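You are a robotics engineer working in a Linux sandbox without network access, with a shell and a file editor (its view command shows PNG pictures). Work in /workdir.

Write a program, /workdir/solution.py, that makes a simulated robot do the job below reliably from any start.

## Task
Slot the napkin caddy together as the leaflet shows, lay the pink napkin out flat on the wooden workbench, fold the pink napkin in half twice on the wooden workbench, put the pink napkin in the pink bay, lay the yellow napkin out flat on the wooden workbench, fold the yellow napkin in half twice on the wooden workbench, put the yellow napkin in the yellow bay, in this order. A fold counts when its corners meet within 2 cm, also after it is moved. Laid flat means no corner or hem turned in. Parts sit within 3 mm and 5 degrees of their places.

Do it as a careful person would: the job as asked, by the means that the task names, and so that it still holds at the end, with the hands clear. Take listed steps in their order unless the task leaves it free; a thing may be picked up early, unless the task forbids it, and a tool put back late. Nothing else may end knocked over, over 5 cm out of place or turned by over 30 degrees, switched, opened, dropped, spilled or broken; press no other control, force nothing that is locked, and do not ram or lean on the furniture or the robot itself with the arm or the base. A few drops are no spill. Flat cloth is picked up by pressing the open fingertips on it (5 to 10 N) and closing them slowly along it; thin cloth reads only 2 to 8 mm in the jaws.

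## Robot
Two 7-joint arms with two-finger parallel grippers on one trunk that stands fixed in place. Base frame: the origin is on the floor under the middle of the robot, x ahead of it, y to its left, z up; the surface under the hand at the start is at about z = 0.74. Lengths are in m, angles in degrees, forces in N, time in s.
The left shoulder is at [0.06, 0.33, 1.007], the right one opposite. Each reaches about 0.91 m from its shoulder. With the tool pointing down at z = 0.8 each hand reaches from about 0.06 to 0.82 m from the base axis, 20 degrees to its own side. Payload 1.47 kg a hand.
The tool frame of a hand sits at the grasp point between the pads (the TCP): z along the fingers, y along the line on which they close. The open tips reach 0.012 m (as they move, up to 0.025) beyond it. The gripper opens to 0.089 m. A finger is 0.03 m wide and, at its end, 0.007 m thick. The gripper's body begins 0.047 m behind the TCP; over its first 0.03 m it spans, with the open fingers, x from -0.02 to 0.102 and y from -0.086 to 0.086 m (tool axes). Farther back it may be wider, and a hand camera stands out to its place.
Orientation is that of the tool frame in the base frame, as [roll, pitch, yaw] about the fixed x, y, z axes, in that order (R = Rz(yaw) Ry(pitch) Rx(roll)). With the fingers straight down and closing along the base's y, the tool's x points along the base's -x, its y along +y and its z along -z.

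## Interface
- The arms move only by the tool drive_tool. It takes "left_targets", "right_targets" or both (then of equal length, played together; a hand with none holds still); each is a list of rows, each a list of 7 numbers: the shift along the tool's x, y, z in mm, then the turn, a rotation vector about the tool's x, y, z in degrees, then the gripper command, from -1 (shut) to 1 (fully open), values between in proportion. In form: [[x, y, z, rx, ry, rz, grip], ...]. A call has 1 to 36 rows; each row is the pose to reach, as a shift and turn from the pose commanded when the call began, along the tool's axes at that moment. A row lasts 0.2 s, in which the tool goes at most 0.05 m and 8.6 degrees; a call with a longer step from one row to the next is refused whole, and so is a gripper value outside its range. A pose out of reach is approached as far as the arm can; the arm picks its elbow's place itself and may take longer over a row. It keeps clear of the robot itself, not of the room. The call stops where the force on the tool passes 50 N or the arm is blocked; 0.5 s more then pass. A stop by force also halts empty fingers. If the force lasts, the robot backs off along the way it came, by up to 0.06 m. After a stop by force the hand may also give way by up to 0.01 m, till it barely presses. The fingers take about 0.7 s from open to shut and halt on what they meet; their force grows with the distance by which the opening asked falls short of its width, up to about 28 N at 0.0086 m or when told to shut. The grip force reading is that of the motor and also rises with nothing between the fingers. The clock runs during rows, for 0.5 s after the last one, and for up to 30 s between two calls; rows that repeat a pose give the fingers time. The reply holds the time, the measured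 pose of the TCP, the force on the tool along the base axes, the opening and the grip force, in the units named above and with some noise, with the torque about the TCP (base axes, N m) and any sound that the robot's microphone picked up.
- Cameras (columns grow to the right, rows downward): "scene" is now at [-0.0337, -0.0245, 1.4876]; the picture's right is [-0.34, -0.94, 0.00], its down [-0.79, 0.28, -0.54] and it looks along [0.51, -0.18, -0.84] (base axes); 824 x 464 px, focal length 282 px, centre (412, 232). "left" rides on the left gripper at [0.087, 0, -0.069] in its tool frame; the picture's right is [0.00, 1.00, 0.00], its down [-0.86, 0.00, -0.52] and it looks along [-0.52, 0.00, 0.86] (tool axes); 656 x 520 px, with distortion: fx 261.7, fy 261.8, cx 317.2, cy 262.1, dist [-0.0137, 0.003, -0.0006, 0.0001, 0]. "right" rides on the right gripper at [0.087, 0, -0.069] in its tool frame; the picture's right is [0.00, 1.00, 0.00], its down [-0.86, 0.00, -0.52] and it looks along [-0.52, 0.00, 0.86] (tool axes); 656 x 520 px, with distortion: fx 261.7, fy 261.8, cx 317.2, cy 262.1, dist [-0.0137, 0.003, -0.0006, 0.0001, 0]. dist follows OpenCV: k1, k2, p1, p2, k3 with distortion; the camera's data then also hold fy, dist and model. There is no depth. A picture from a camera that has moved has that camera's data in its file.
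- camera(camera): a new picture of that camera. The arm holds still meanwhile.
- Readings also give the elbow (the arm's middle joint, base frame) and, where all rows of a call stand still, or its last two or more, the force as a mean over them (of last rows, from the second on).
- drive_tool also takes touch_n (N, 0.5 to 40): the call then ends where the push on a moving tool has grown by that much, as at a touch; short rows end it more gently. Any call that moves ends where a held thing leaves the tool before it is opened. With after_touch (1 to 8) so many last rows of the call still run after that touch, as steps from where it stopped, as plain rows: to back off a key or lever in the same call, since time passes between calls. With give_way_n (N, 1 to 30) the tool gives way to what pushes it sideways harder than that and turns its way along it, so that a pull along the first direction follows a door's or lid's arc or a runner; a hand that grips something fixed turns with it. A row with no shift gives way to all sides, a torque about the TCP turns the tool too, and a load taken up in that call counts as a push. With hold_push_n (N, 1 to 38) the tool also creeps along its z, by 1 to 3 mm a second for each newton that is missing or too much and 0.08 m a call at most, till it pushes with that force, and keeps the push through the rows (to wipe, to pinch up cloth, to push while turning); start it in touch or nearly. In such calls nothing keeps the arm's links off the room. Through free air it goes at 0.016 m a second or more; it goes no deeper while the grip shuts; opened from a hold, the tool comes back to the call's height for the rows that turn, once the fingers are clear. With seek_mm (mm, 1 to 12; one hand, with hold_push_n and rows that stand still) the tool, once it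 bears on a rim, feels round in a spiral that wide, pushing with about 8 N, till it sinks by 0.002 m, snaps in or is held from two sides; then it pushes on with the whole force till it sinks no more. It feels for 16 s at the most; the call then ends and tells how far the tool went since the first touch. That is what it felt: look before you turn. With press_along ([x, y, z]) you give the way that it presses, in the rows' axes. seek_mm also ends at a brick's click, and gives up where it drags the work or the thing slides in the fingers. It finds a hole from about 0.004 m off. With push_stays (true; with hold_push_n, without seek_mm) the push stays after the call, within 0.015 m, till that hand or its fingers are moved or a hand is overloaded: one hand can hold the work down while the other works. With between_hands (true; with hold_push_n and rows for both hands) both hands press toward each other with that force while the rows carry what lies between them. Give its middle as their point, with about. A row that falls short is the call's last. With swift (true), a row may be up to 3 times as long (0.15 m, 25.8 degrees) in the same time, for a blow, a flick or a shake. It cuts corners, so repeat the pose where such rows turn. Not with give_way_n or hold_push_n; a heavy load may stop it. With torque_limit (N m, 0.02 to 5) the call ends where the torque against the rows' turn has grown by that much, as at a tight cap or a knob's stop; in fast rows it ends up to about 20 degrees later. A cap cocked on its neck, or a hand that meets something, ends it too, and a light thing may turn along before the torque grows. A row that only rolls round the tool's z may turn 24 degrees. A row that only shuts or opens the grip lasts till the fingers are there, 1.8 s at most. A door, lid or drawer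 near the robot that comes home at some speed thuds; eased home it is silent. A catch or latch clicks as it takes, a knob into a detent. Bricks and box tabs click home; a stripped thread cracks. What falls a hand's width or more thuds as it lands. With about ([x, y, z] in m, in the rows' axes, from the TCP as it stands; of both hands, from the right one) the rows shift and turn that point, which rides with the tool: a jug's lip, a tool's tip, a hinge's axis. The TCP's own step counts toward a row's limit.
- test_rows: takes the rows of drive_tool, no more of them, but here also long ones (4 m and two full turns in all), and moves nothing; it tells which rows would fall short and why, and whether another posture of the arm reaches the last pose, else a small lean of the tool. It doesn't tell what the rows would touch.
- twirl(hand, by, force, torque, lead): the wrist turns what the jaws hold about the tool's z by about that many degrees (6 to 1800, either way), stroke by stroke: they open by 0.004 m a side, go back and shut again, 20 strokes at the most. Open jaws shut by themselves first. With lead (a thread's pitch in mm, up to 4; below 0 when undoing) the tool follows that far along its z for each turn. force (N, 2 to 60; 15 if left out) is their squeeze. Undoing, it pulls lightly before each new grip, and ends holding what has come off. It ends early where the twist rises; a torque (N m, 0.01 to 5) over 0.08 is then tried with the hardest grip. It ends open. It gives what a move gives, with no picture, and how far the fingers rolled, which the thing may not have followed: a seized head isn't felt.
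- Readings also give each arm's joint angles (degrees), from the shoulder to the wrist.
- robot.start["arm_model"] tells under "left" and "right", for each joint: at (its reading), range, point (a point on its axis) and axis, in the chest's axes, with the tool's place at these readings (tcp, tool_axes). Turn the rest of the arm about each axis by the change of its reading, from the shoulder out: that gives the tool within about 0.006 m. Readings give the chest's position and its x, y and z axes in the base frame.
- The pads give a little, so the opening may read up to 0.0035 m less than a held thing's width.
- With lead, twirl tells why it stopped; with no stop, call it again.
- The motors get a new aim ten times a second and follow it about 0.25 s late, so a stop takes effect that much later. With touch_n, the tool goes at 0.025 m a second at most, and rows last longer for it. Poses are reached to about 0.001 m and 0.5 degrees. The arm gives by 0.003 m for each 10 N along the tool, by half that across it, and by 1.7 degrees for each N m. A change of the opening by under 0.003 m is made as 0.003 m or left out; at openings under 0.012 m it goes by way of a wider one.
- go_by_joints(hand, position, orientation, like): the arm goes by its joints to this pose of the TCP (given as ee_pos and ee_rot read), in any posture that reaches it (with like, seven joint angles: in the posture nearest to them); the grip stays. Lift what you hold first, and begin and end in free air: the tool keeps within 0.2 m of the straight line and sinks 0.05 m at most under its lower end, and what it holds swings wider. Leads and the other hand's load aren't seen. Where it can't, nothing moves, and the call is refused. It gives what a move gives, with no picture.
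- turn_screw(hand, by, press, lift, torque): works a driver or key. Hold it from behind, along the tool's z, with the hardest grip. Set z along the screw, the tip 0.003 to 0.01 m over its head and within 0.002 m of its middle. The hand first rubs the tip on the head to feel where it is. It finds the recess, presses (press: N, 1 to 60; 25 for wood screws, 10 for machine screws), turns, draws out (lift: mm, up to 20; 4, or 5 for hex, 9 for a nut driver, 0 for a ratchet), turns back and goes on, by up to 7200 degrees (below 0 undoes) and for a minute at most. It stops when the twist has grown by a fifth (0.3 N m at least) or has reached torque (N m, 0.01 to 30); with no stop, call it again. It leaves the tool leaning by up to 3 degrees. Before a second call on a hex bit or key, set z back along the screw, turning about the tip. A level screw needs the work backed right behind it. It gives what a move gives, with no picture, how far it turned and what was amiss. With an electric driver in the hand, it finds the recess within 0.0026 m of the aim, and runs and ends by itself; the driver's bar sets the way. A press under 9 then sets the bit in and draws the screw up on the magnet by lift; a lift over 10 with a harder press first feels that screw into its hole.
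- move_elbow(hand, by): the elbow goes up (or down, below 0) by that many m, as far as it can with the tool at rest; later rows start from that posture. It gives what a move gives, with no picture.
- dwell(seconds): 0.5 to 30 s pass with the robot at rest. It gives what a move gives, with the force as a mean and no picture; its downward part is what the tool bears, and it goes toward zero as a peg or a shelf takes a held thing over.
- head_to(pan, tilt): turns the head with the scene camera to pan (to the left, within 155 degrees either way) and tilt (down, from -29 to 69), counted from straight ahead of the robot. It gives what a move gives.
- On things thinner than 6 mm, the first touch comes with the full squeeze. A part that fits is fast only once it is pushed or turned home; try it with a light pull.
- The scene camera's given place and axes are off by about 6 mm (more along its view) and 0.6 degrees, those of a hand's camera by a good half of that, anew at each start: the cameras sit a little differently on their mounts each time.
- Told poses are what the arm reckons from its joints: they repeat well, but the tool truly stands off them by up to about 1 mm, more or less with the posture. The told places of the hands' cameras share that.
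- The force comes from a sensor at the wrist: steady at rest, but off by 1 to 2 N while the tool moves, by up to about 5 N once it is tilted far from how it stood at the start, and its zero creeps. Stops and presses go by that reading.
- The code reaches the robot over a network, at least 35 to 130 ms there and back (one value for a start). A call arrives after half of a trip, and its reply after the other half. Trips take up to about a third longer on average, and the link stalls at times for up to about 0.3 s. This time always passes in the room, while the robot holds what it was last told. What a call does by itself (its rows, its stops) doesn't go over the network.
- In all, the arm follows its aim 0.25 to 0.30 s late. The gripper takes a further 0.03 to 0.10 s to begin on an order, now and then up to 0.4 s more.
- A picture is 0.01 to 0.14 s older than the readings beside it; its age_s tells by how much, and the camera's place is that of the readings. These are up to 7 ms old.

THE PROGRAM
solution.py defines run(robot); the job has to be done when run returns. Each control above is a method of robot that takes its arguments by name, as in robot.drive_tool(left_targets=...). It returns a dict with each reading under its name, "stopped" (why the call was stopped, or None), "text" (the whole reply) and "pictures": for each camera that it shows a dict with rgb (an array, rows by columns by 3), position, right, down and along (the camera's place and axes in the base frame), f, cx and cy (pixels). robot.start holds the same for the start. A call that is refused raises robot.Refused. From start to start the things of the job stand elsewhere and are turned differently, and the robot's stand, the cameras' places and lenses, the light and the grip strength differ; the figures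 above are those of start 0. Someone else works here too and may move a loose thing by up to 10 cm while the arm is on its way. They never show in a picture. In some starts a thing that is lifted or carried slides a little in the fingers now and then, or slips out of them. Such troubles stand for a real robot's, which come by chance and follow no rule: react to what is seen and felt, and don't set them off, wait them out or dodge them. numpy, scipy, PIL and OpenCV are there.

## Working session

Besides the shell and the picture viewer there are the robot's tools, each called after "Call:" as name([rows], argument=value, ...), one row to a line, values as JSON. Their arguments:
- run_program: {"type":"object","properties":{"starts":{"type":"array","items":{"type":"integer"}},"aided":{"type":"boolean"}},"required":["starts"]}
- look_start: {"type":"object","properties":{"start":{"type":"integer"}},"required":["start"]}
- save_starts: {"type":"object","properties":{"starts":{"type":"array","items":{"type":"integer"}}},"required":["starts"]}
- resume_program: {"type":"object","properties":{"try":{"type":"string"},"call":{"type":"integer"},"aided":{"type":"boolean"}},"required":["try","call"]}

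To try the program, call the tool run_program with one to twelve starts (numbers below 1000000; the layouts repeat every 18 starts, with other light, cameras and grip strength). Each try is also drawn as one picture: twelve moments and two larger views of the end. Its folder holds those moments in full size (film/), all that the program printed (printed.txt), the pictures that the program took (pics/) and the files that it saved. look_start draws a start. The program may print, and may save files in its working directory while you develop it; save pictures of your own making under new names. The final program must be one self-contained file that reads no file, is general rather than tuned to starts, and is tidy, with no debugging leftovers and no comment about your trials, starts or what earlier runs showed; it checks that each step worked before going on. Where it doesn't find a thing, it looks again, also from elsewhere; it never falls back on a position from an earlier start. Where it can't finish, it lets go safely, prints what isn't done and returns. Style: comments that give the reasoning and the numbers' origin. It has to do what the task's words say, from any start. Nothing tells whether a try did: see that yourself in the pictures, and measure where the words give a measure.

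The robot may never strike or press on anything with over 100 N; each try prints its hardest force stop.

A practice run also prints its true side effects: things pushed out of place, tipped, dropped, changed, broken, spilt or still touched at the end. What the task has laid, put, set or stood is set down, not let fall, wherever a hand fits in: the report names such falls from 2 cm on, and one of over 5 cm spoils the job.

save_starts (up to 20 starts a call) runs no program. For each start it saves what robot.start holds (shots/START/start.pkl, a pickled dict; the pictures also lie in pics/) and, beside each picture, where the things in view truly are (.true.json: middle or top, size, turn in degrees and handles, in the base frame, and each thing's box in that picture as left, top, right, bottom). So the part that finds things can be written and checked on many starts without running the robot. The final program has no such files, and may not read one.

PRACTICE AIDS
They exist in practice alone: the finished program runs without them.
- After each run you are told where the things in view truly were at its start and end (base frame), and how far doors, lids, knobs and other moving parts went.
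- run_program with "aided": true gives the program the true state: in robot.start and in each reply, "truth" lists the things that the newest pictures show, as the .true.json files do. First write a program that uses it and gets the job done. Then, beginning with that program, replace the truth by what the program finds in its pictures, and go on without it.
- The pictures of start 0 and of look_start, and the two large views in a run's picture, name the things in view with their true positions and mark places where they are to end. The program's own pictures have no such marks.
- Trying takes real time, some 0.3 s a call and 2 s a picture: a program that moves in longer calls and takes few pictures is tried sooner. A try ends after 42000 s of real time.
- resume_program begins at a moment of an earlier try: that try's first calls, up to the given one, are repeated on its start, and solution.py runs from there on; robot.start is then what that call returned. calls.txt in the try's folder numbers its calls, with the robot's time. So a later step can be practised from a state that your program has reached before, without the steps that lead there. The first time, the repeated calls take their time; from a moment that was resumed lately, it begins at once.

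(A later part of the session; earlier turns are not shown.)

View /workdir/dev/v.png

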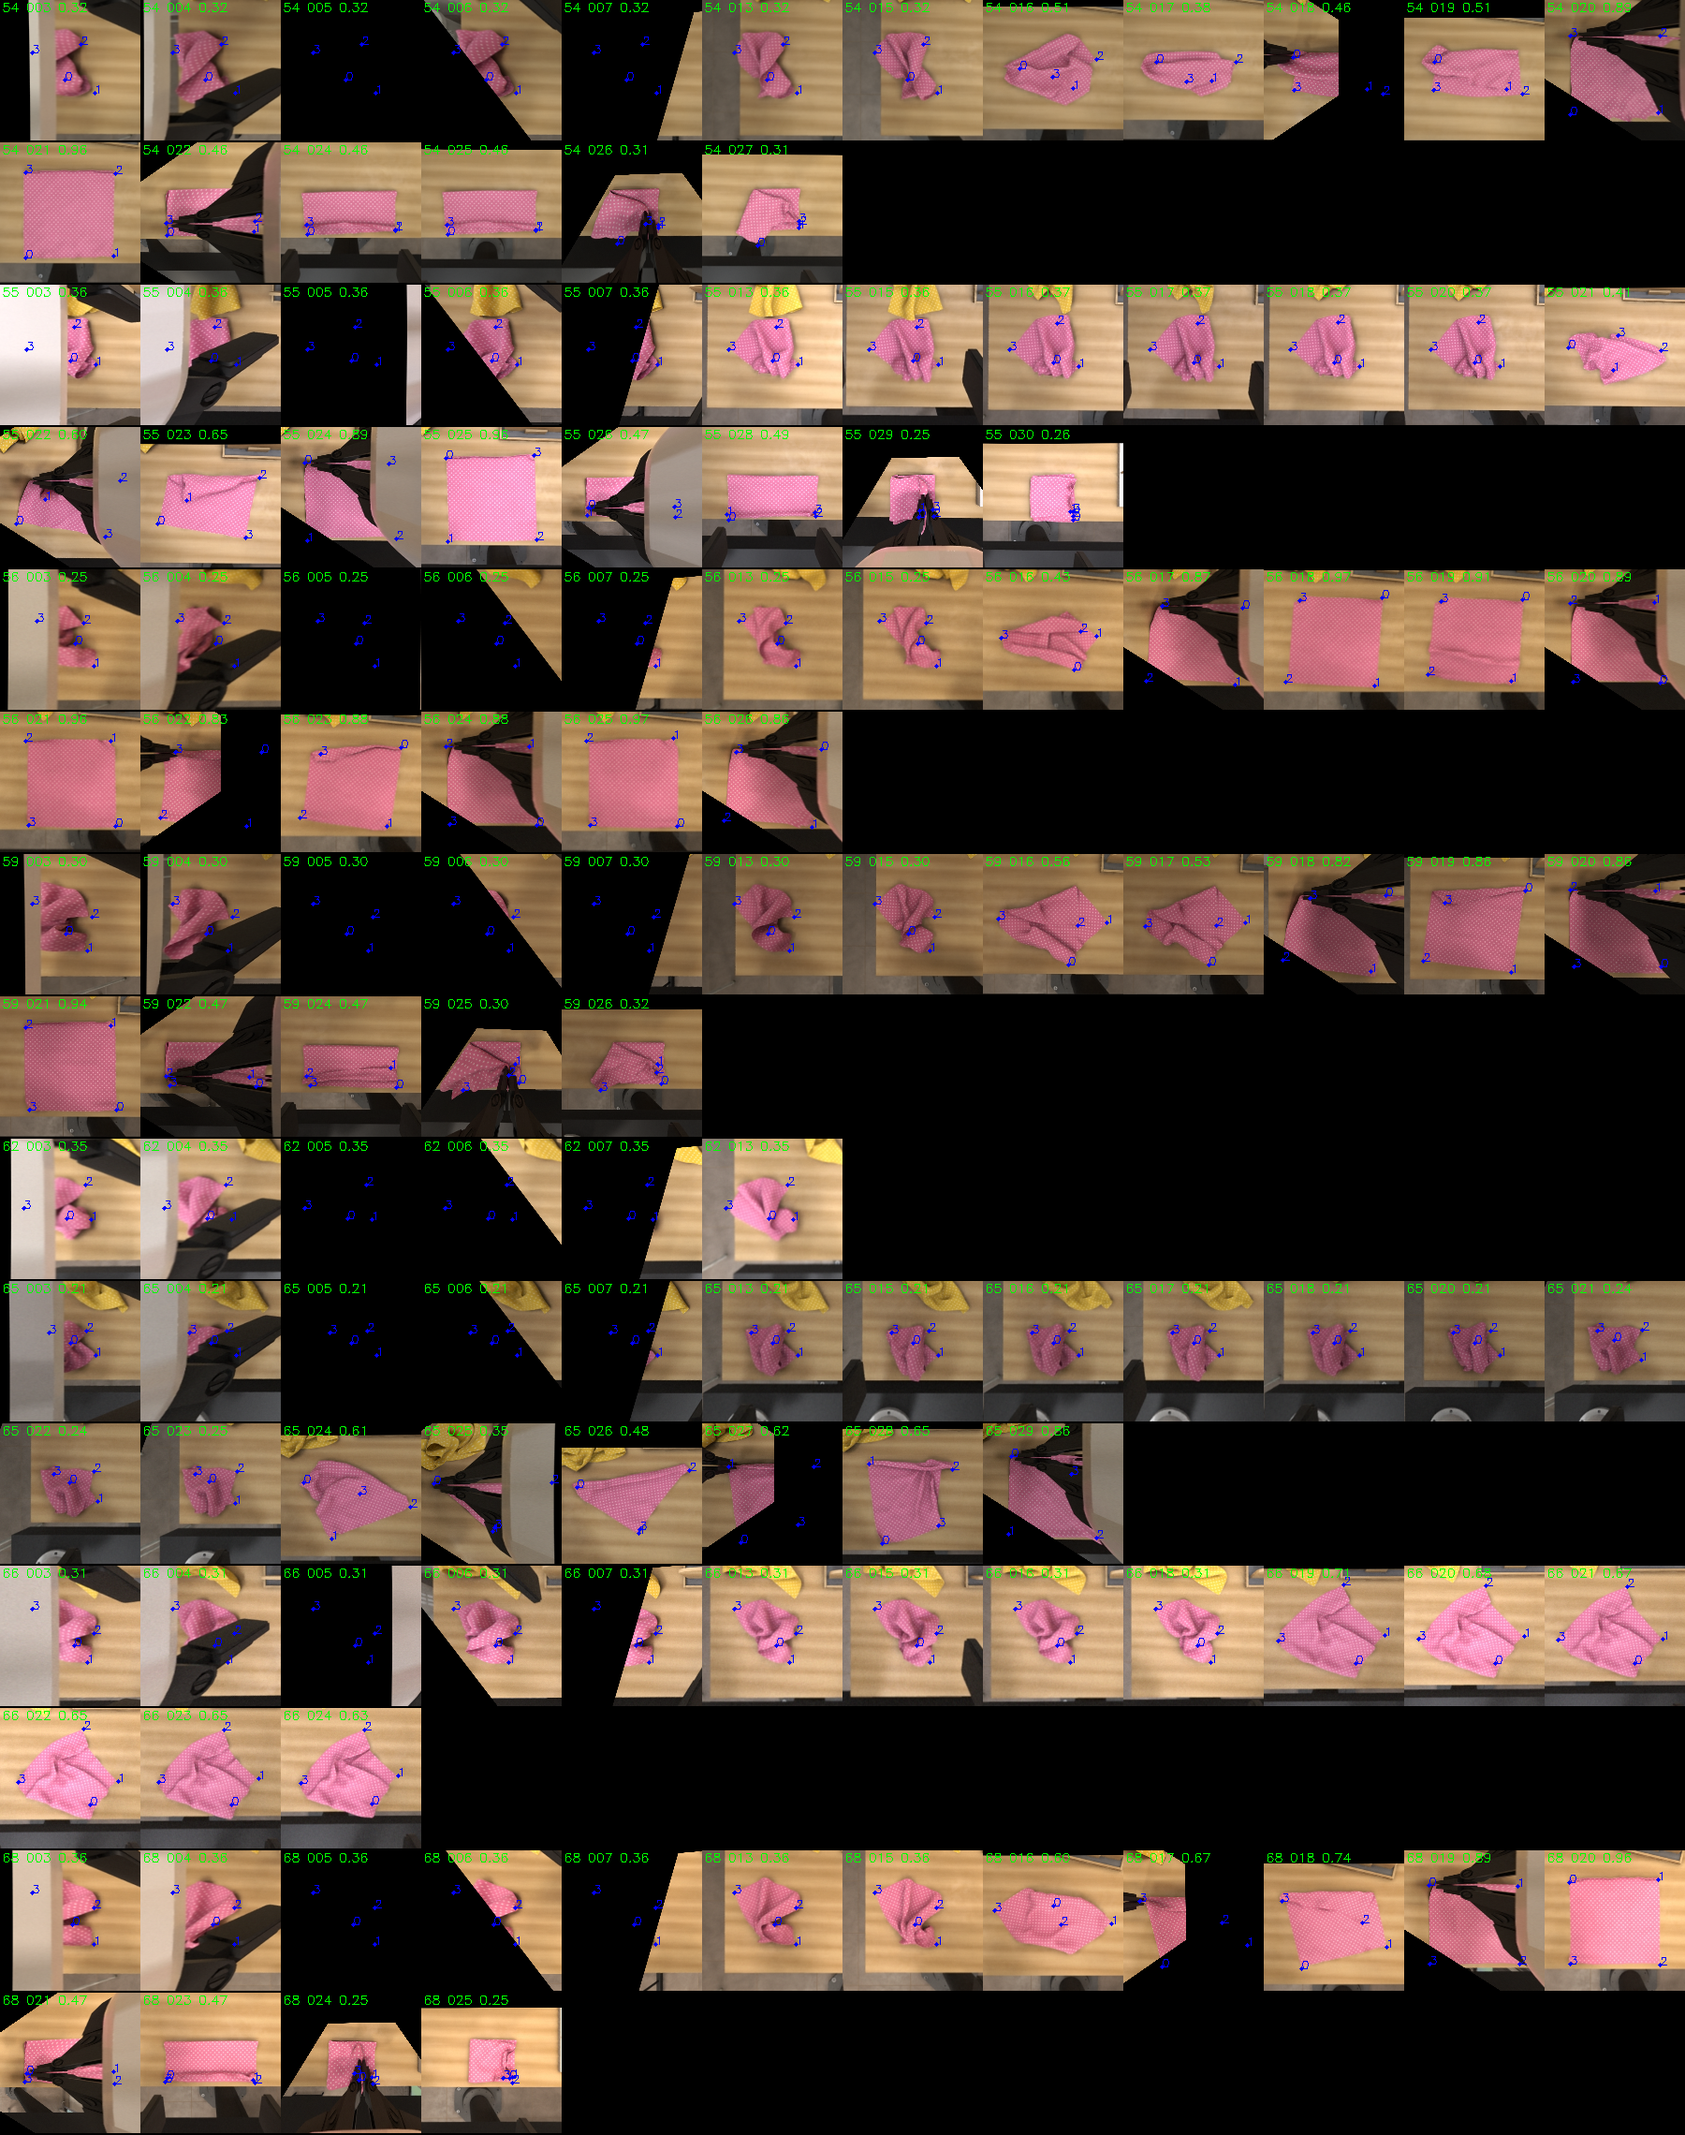

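```bash
cd /workdir; ls runs/040_start68 | head -30; for r in 040 039 038; do f=$(ls runs/${r}_start68/*.py 2>/dev/null | head -1); [ -n "$f" ] && tail -12 $f | cut -c1-260; done; grep -vE 'pic v' runs/040_start68/log.txt | cut -c1-170 | tail -50
```

```text
calls.txt
film
film.png
log.txt
pics
printed.txt
s012.png
solution.py
v001.pkl
v001.png
v002.pkl
v002.png
v003.pkl
v003.png
v004.pkl
v004.png
v005.pkl
v005.png
v006.pkl
v006.png
v007.pkl
v007.png
v008.pkl
v008.png
v009.pkl
v009.png
v010.pkl
v010.png
v011.pkl
v011.png
V=1
def run(robot):
    robot=Spy(robot); w=Worker(robot); DBG['colour']='pink'; w.parked={'right'}; w.caddy=Frame.level((0.523,-0.24),0.748,0); edge=0.308; ye=0.459
    state('pink','BEGIN')
    near,far,along,out=flat_frame(); t=heading(along)-90
    iron2(w,{'left':(far[0]-0.02*along,270+t),'right':(far[1]+0.02*along,-270+t)},out)
    iron2(w,{'left':(far.mean(0),270+t)},out); above(w,tag='IRONED')
    fold1v(w)
    mid,along,n,a,b=strip_frame([0,1])
    twist(w,'left',mid,180,90-heading(along),[0.42,ye+0.022-0.128]); above(w,tag='SLID')
    fold2c(w,ye,end=-40,drop=0.012)
    side(w,'left',C()[:,:2].mean(0)+[0.02,0],90,tag='end side')
    rows = []
    for gp in (0.014, 0.03):
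        r = q.copy(); r[6] = gp; r[2] += gp / 2 * y[2]; rows.append(r)
    r = r.copy(); r[:2] -= 0.02 * along; r[2] += 0.005; rows.append(r); r = r.copy(); r[:2] -= 0.02 * along; r[2] += 0.08; rows.append(r)
    w.go('left', *rows, step=0.01); above(w, tag='FOLD2')
V=1
def run(robot):
    robot=Spy(robot); w=Worker(robot); DBG['colour']='pink'; w.parked={'right'}; w.caddy=Frame.level((0.523,-0.24),0.748,0); edge=0.308; ye=0.459
    mid,along,n,a,b=strip_frame([1,0])
    twist(w,'left',mid,180,90-heading(along),[0.42,ye+0.022-0.128]); above(w,tag='SLID')
    fold2c(w,ye,end=-40,drop=0.012)
    side(w,'left',C()[:,:2].mean(0)+[0.04,0],90,tag='end side')
    rows = []
    for gp in (0.014, 0.03):
        r = q.copy(); r[6] = gp; r[2] += gp / 2 * y[2]; rows.append(r)
    r = r.copy(); r[:2] -= 0.02 * along; r[2] += 0.005; rows.append(r); r = r.copy(); r[:2] -= 0.02 * along; r[2] += 0.08; rows.append(r)
    w.go('left', *rows, step=0.01); above(w, tag='FOLD2')
V=1
def run(robot):
    robot=Spy(robot); w=Worker(robot); DBG['colour']='pink'; w.parked={'right'}; w.caddy=Frame.level((0.523,-0.24),0.748,0); edge=0.308; ye=0.459
    mid,along,n,a,b=strip_frame([1,0])
    twist(w,'left',mid,180,90-heading(along),[0.42,ye+0.022-0.128]); above(w,tag='SLID')
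    fold2c(w,ye,end=-40,drop=0.012)
    side(w,'left',C()[:,:2].mean(0)+[0.04,0],90,tag='end side')
[   93  223.6 c19] STATE IRONED open 0.99 top 0.753 d [255, 251, 255, 245, 355, 355] [[0.569, 0.247, 0.752], [0.572, -0.008, 0.751], [0.321, -0.008, 0.743], [0.324, 0.247
[   96  225.9 c20]    {'hand': 'left', 'position': [0.5694727187387225, 0.2241107016267412, 0.93], 'orientation': [180.0, 0.0, 89.32596310201554], 'like': [np.float64(11.
[  104  231.4 c21]    {'hand': 'right', 'position': [0.566943274410737, 0.009107933747971007, 0.93], 'orientation': [-180.0, 0.0, -90.67403689798445], 'like': [np.float64
[  107  233.3 c22]     l[0.5692, 0.2246, 0.8002][-180.0, -0.3, 89.3] F[0.0, -0.2, 0.1] o0.0299 j7=99 r[0.5674, 0.0086, 0.8002][180.0, 0.0, -90.7] F[0.1, 0.0, 0.6] o0.0296
[  110  234.6 c23]     l[0.5689, 0.2242, 0.7682][-180.0, -0.3, 89.3] F[0.1, -0.1, 0.1] o0.0299 j7=98 r[0.567, 0.0089, 0.7688][180.0, -0.1, -90.7] F[0.0, -0.1, 0.5] o0.029
[  111  234.6 c24] STATE peek open 0.99 top 0.753 d [255, 251, 255, 245, 355, 355] [[0.569, 0.247, 0.752], [0.572, -0.008, 0.751], [0.321, -0.008, 0.743], [0.324, 0.247, 
[  115  235.7 c25]     l[0.5669, 0.2238, 0.7689][179.9, 0.2, 89.2] F[-0.2, 0.1, -0.1] o0.0017 j7=98 r[0.564, 0.009, 0.7691][180.0, 0.0, -90.7] F[0.1, -0.2, 0.4] o0.0017 j
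[  115  235.7 c25] PINCH [0.0017, 0.0017]
[  117  235.7 c26] STATE peek open 0.96 top 0.753 d [255, 243, 256, 239, 353, 349] [[0.568, 0.247, 0.752], [0.564, -0.008, 0.753], [0.321, -0.006, 0.743], [0.329, 0.25, 0
[  145  240.6 c27]     l[0.3383, 0.2267, 0.7768][179.9, 0.2, 89.2] F[-0.1, 0.0, -0.1] o0.0017 j7=110 r[0.3358, 0.0126, 0.7767][180.0, 0.0, -90.7] F[0.3, -0.1, 0.4] o0.001
[  147  240.6 c28] STATE peek open 0.49 top 0.761 d [254, 22, 256, 21, 257, 254] [[0.339, 0.25, 0.76], [0.336, -0.004, 0.76], [0.322, -0.006, 0.743], [0.329, 0.25, 0.741]
[  154  242.1 c29]     l[0.3382, 0.2268, 0.7769][180.0, 0.2, 89.2] F[-0.14, 0.08, 0.09] o0.0394 j7=110 r[0.3357, 0.0124, 0.7767][180.0, -0.1, -90.7] F[0.09, -0.13, 0.52] 
[  155  243.4 c30]     l[0.3382, 0.2267, 0.8597][179.9, 0.2, 89.3] F[-0.1, 0.0, -0.1] o0.0394 j7=111 r[0.3354, 0.0113, 0.8599][-180.0, 0.0, -90.6] F[-0.1, -0.3, 0.2] o0.0
[  157  244.5 c31]     r[0.335, 0.0115, 0.9293][-180.0, 0.0, -90.7] F[0.2, -0.3, 0.3] o0.0394 j7=142 
[  165  250.4 c32]    {'hand': 'right', 'position': [0.27, -0.55, 1.0], 'orientation': [180.0, 0.0, 70.00000000000003], 'like': [np.float64(-46.332219853869645), 20, 0, 1
[  167  251.6 c33]     r[0.2697, -0.5501, 1.0][179.9, -0.1, 70.2] F[0.31, -0.05, 0.39] o0.0394 j7=-116 
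[  168  252.8 c34]     l[0.3386, 0.2256, 0.9305][179.9, 0.2, 89.2] F[-0.2, 0.2, -0.1] o0.0394 j7=110 
[  171  254.6 c35]    {'hand': 'left', 'position': [0.25525142711341126, 0.12250000000000001, 0.9531977238019026], 'orientation': [180.0, -13.000000000000005, -1.27222187
[  172  255.9 c36]     l[0.2559, 0.1224, 0.9531][179.9, -13.0, 0.1] F[-0.1, -0.3, 0.3] o0.0887 j7=60 
[  173  255.9 c37] STATE FOLD1 open 0.5 top 0.748 d [254, 2, 256, 1, 256, 254] [[0.327, 0.25, 0.742], [0.321, -0.004, 0.742], [0.322, -0.006, 0.741], [0.328, 0.25, 0.741]
[  176  257.7 c38]    {'hand': 'left', 'position': [0.38748256779158663, 0.12101805722843326, 0.93], 'orientation': [180.0, 0.0, -1.2722218725854067e-14], 'like': [np.flo
[  178  259.6 c39]     l[0.3874, 0.1212, 0.7995][-179.8, -0.1, 0.0] F[-0.3, -0.3, 0.1] o0.0887 j7=33 
[  181  260.9 c40]     l[0.3879, 0.1207, 0.7571][-179.8, -0.1, -0.1] F[-0.1, -0.3, 0.2] o0.0887 j7=34 
[  195  263.4 c41]    {'hold_push_n': 4} l[0.4203, 0.3525, 0.7533][179.8, -0.3, 1.1] F[-0.2, -1.6, 4.8] o0.0891 j7=-5 
[  201  264.9 c42]     l[0.4198, 0.3528, 0.8584][-180.0, -0.1, 1.3] F[-0.1, 0.1, 0.1] o0.0887 j7=-0 
[  203  265.9 c43]     l[0.4191, 0.3528, 0.9299][-180.0, -0.2, 1.3] F[-0.3, 0.0, -0.4] o0.0887 j7=1 
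[  205  267.8 c44]    {'hand': 'left', 'position': [0.2870014271134112, 0.35224999999999995, 0.9531977238019026], 'orientation': [180.0, -13.000000000000005, -1.272221872
[  207  269.1 c45]     l[0.2872, 0.3524, 0.9532][179.9, -12.8, -0.1] F[-0.03, -0.02, 0.2] o0.0887 j7=-7 
[  208  269.1 c46] STATE SLID open 0.52 top 0.747 d [254, 2, 255, 4, 256, 253] [[0.355, 0.48, 0.737], [0.357, 0.226, 0.742], [0.357, 0.224, 0.741], [0.356, 0.479, 0.733]]
[  208  269.1 c46] PINCH depth 0.016499999999999963
[  213  272.1 c47]    {'hand': 'left', 'position': [0.4182234780773855, 0.5266022094111706, 0.93], 'orientation': [110.00000000000003, 0.0, 0.3376922362085564], 'like': [
[  215  273.8 c48]     l[0.4179, 0.5261, 0.9001][110.0, 0.0, 0.2] F[0.1, 0.0, -0.4] o0.0598 j7=-55 
[  217  275.3 c49]     l[0.4181, 0.5267, 0.7471][110.0, 0.0, 0.2] F[0.4, -0.3, -0.2] o0.0598 j7=-62 
[  222  277.2 c50]     l[0.4183, 0.4765, 0.7777][110.1, 0.1, 0.3] F[0.0, 0.2, -0.3] o0.0598 j7=-62 
[  225  277.2 c51] STATE peek open 0.52 top 0.75 d [254, 2, 256, 4, 256, 254] [[0.355, 0.48, 0.74], [0.357, 0.226, 0.742], [0.357, 0.224, 0.741], [0.357, 0.48, 0.736]] 
[  237  279.0 c52]     l[0.4187, 0.4864, 0.7503][109.8, 0.0, 0.2] F[0.3, -0.7, 4.0] o0.0024 j7=-62 
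[  237  279.0 c52] PINCH 0.0024
[  239  279.0 c53] STATE peek open 0.52 top 0.749 d [255, 2, 256, 5, 257, 254] [[0.356, 0.481, 0.74], [0.357, 0.226, 0.742], [0.357, 0.224, 0.741], [0.359, 0.48, 0.736]] 
[  287  284.7 c54]     l[0.4205, 0.24, 0.7962][-140.1, 0.0, 0.6] F[0.4, 0.4, -0.2] o0.0020 j7=37 
[  289  284.7 c55] STATE peek open 0.27 top 0.793 d [39, 1, 57, 18, 40, 55] [[0.358, 0.235, 0.78], [0.357, 0.226, 0.742], [0.357, 0.225, 0.741], [0.362, 0.248, 0.793]] 
[  303  286.2 c56]     l[0.4208, 0.2293, 0.7749][-140.2, -0.1, 0.6] F[0.0, 0.3, -0.1] o0.0020 j7=37 
[  305  286.2 c57] STATE peek open 0.27 top 0.77 d [17, 1, 29, 12, 18, 28] [[0.359, 0.225, 0.759], [0.357, 0.226, 0.742], [0.357, 0.225, 0.741], [0.364, 0.23, 0.769]] 
[  320  289.9 c58]     l[0.4209, 0.188, 0.8691][-140.2, -0.1, 0.5] F[0.1, 0.2, -0.2] o0.0296 j7=39 
[  323  291.0 c59]     l[0.4213, 0.1882, 0.9305][-140.4, -0.1, 0.4] F[0.3, -0.2, 0.4] o0.0296 j7=41 
[  328  294.0 c60]    {'hand': 'left', 'position': [0.28950142711341126, 0.225, 0.9531977238019026], 'orientation': [180.0, -13.000000000000005, -1.2722218725854067e-14],
[  331  295.7 c61]     l[0.2892, 0.2249, 0.9528][180.0, -13.1, 0.1] F[0.03, 0.09, 0.22] o0.0887 j7=34 
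[  332  295.7 c62] STATE FOLD2 open 0.27 top 0.757 d [4, 1, 17, 13, 4, 17] [[0.358, 0.223, 0.745], [0.356, 0.226, 0.742], [0.357, 0.225, 0.741], [0.364, 0.226, 0.757]] 
[  336  298.3 c63]    {'hand': 'left', 'position': [0.37875000000000003, 0.185, 0.93], 'orientation': [179.99999999999997, 27.99999999999999, -90.00000000000003], 'like':
[  340  300.1 c64]     l[0.3787, 0.1854, 0.7871][179.9, 28.1, -90.0] F[0.1, 0.1, -0.1] o0.0887 j7=-33 
[  341  300.1 c65] STATE end side open 0.27 top 0.757 d [4, 1, 17, 13, 4, 17] [[0.358, 0.223, 0.745], [0.356, 0.226, 0.742], [0.357, 0.225, 0.741], [0.364, 0.226, 0.757]]
```

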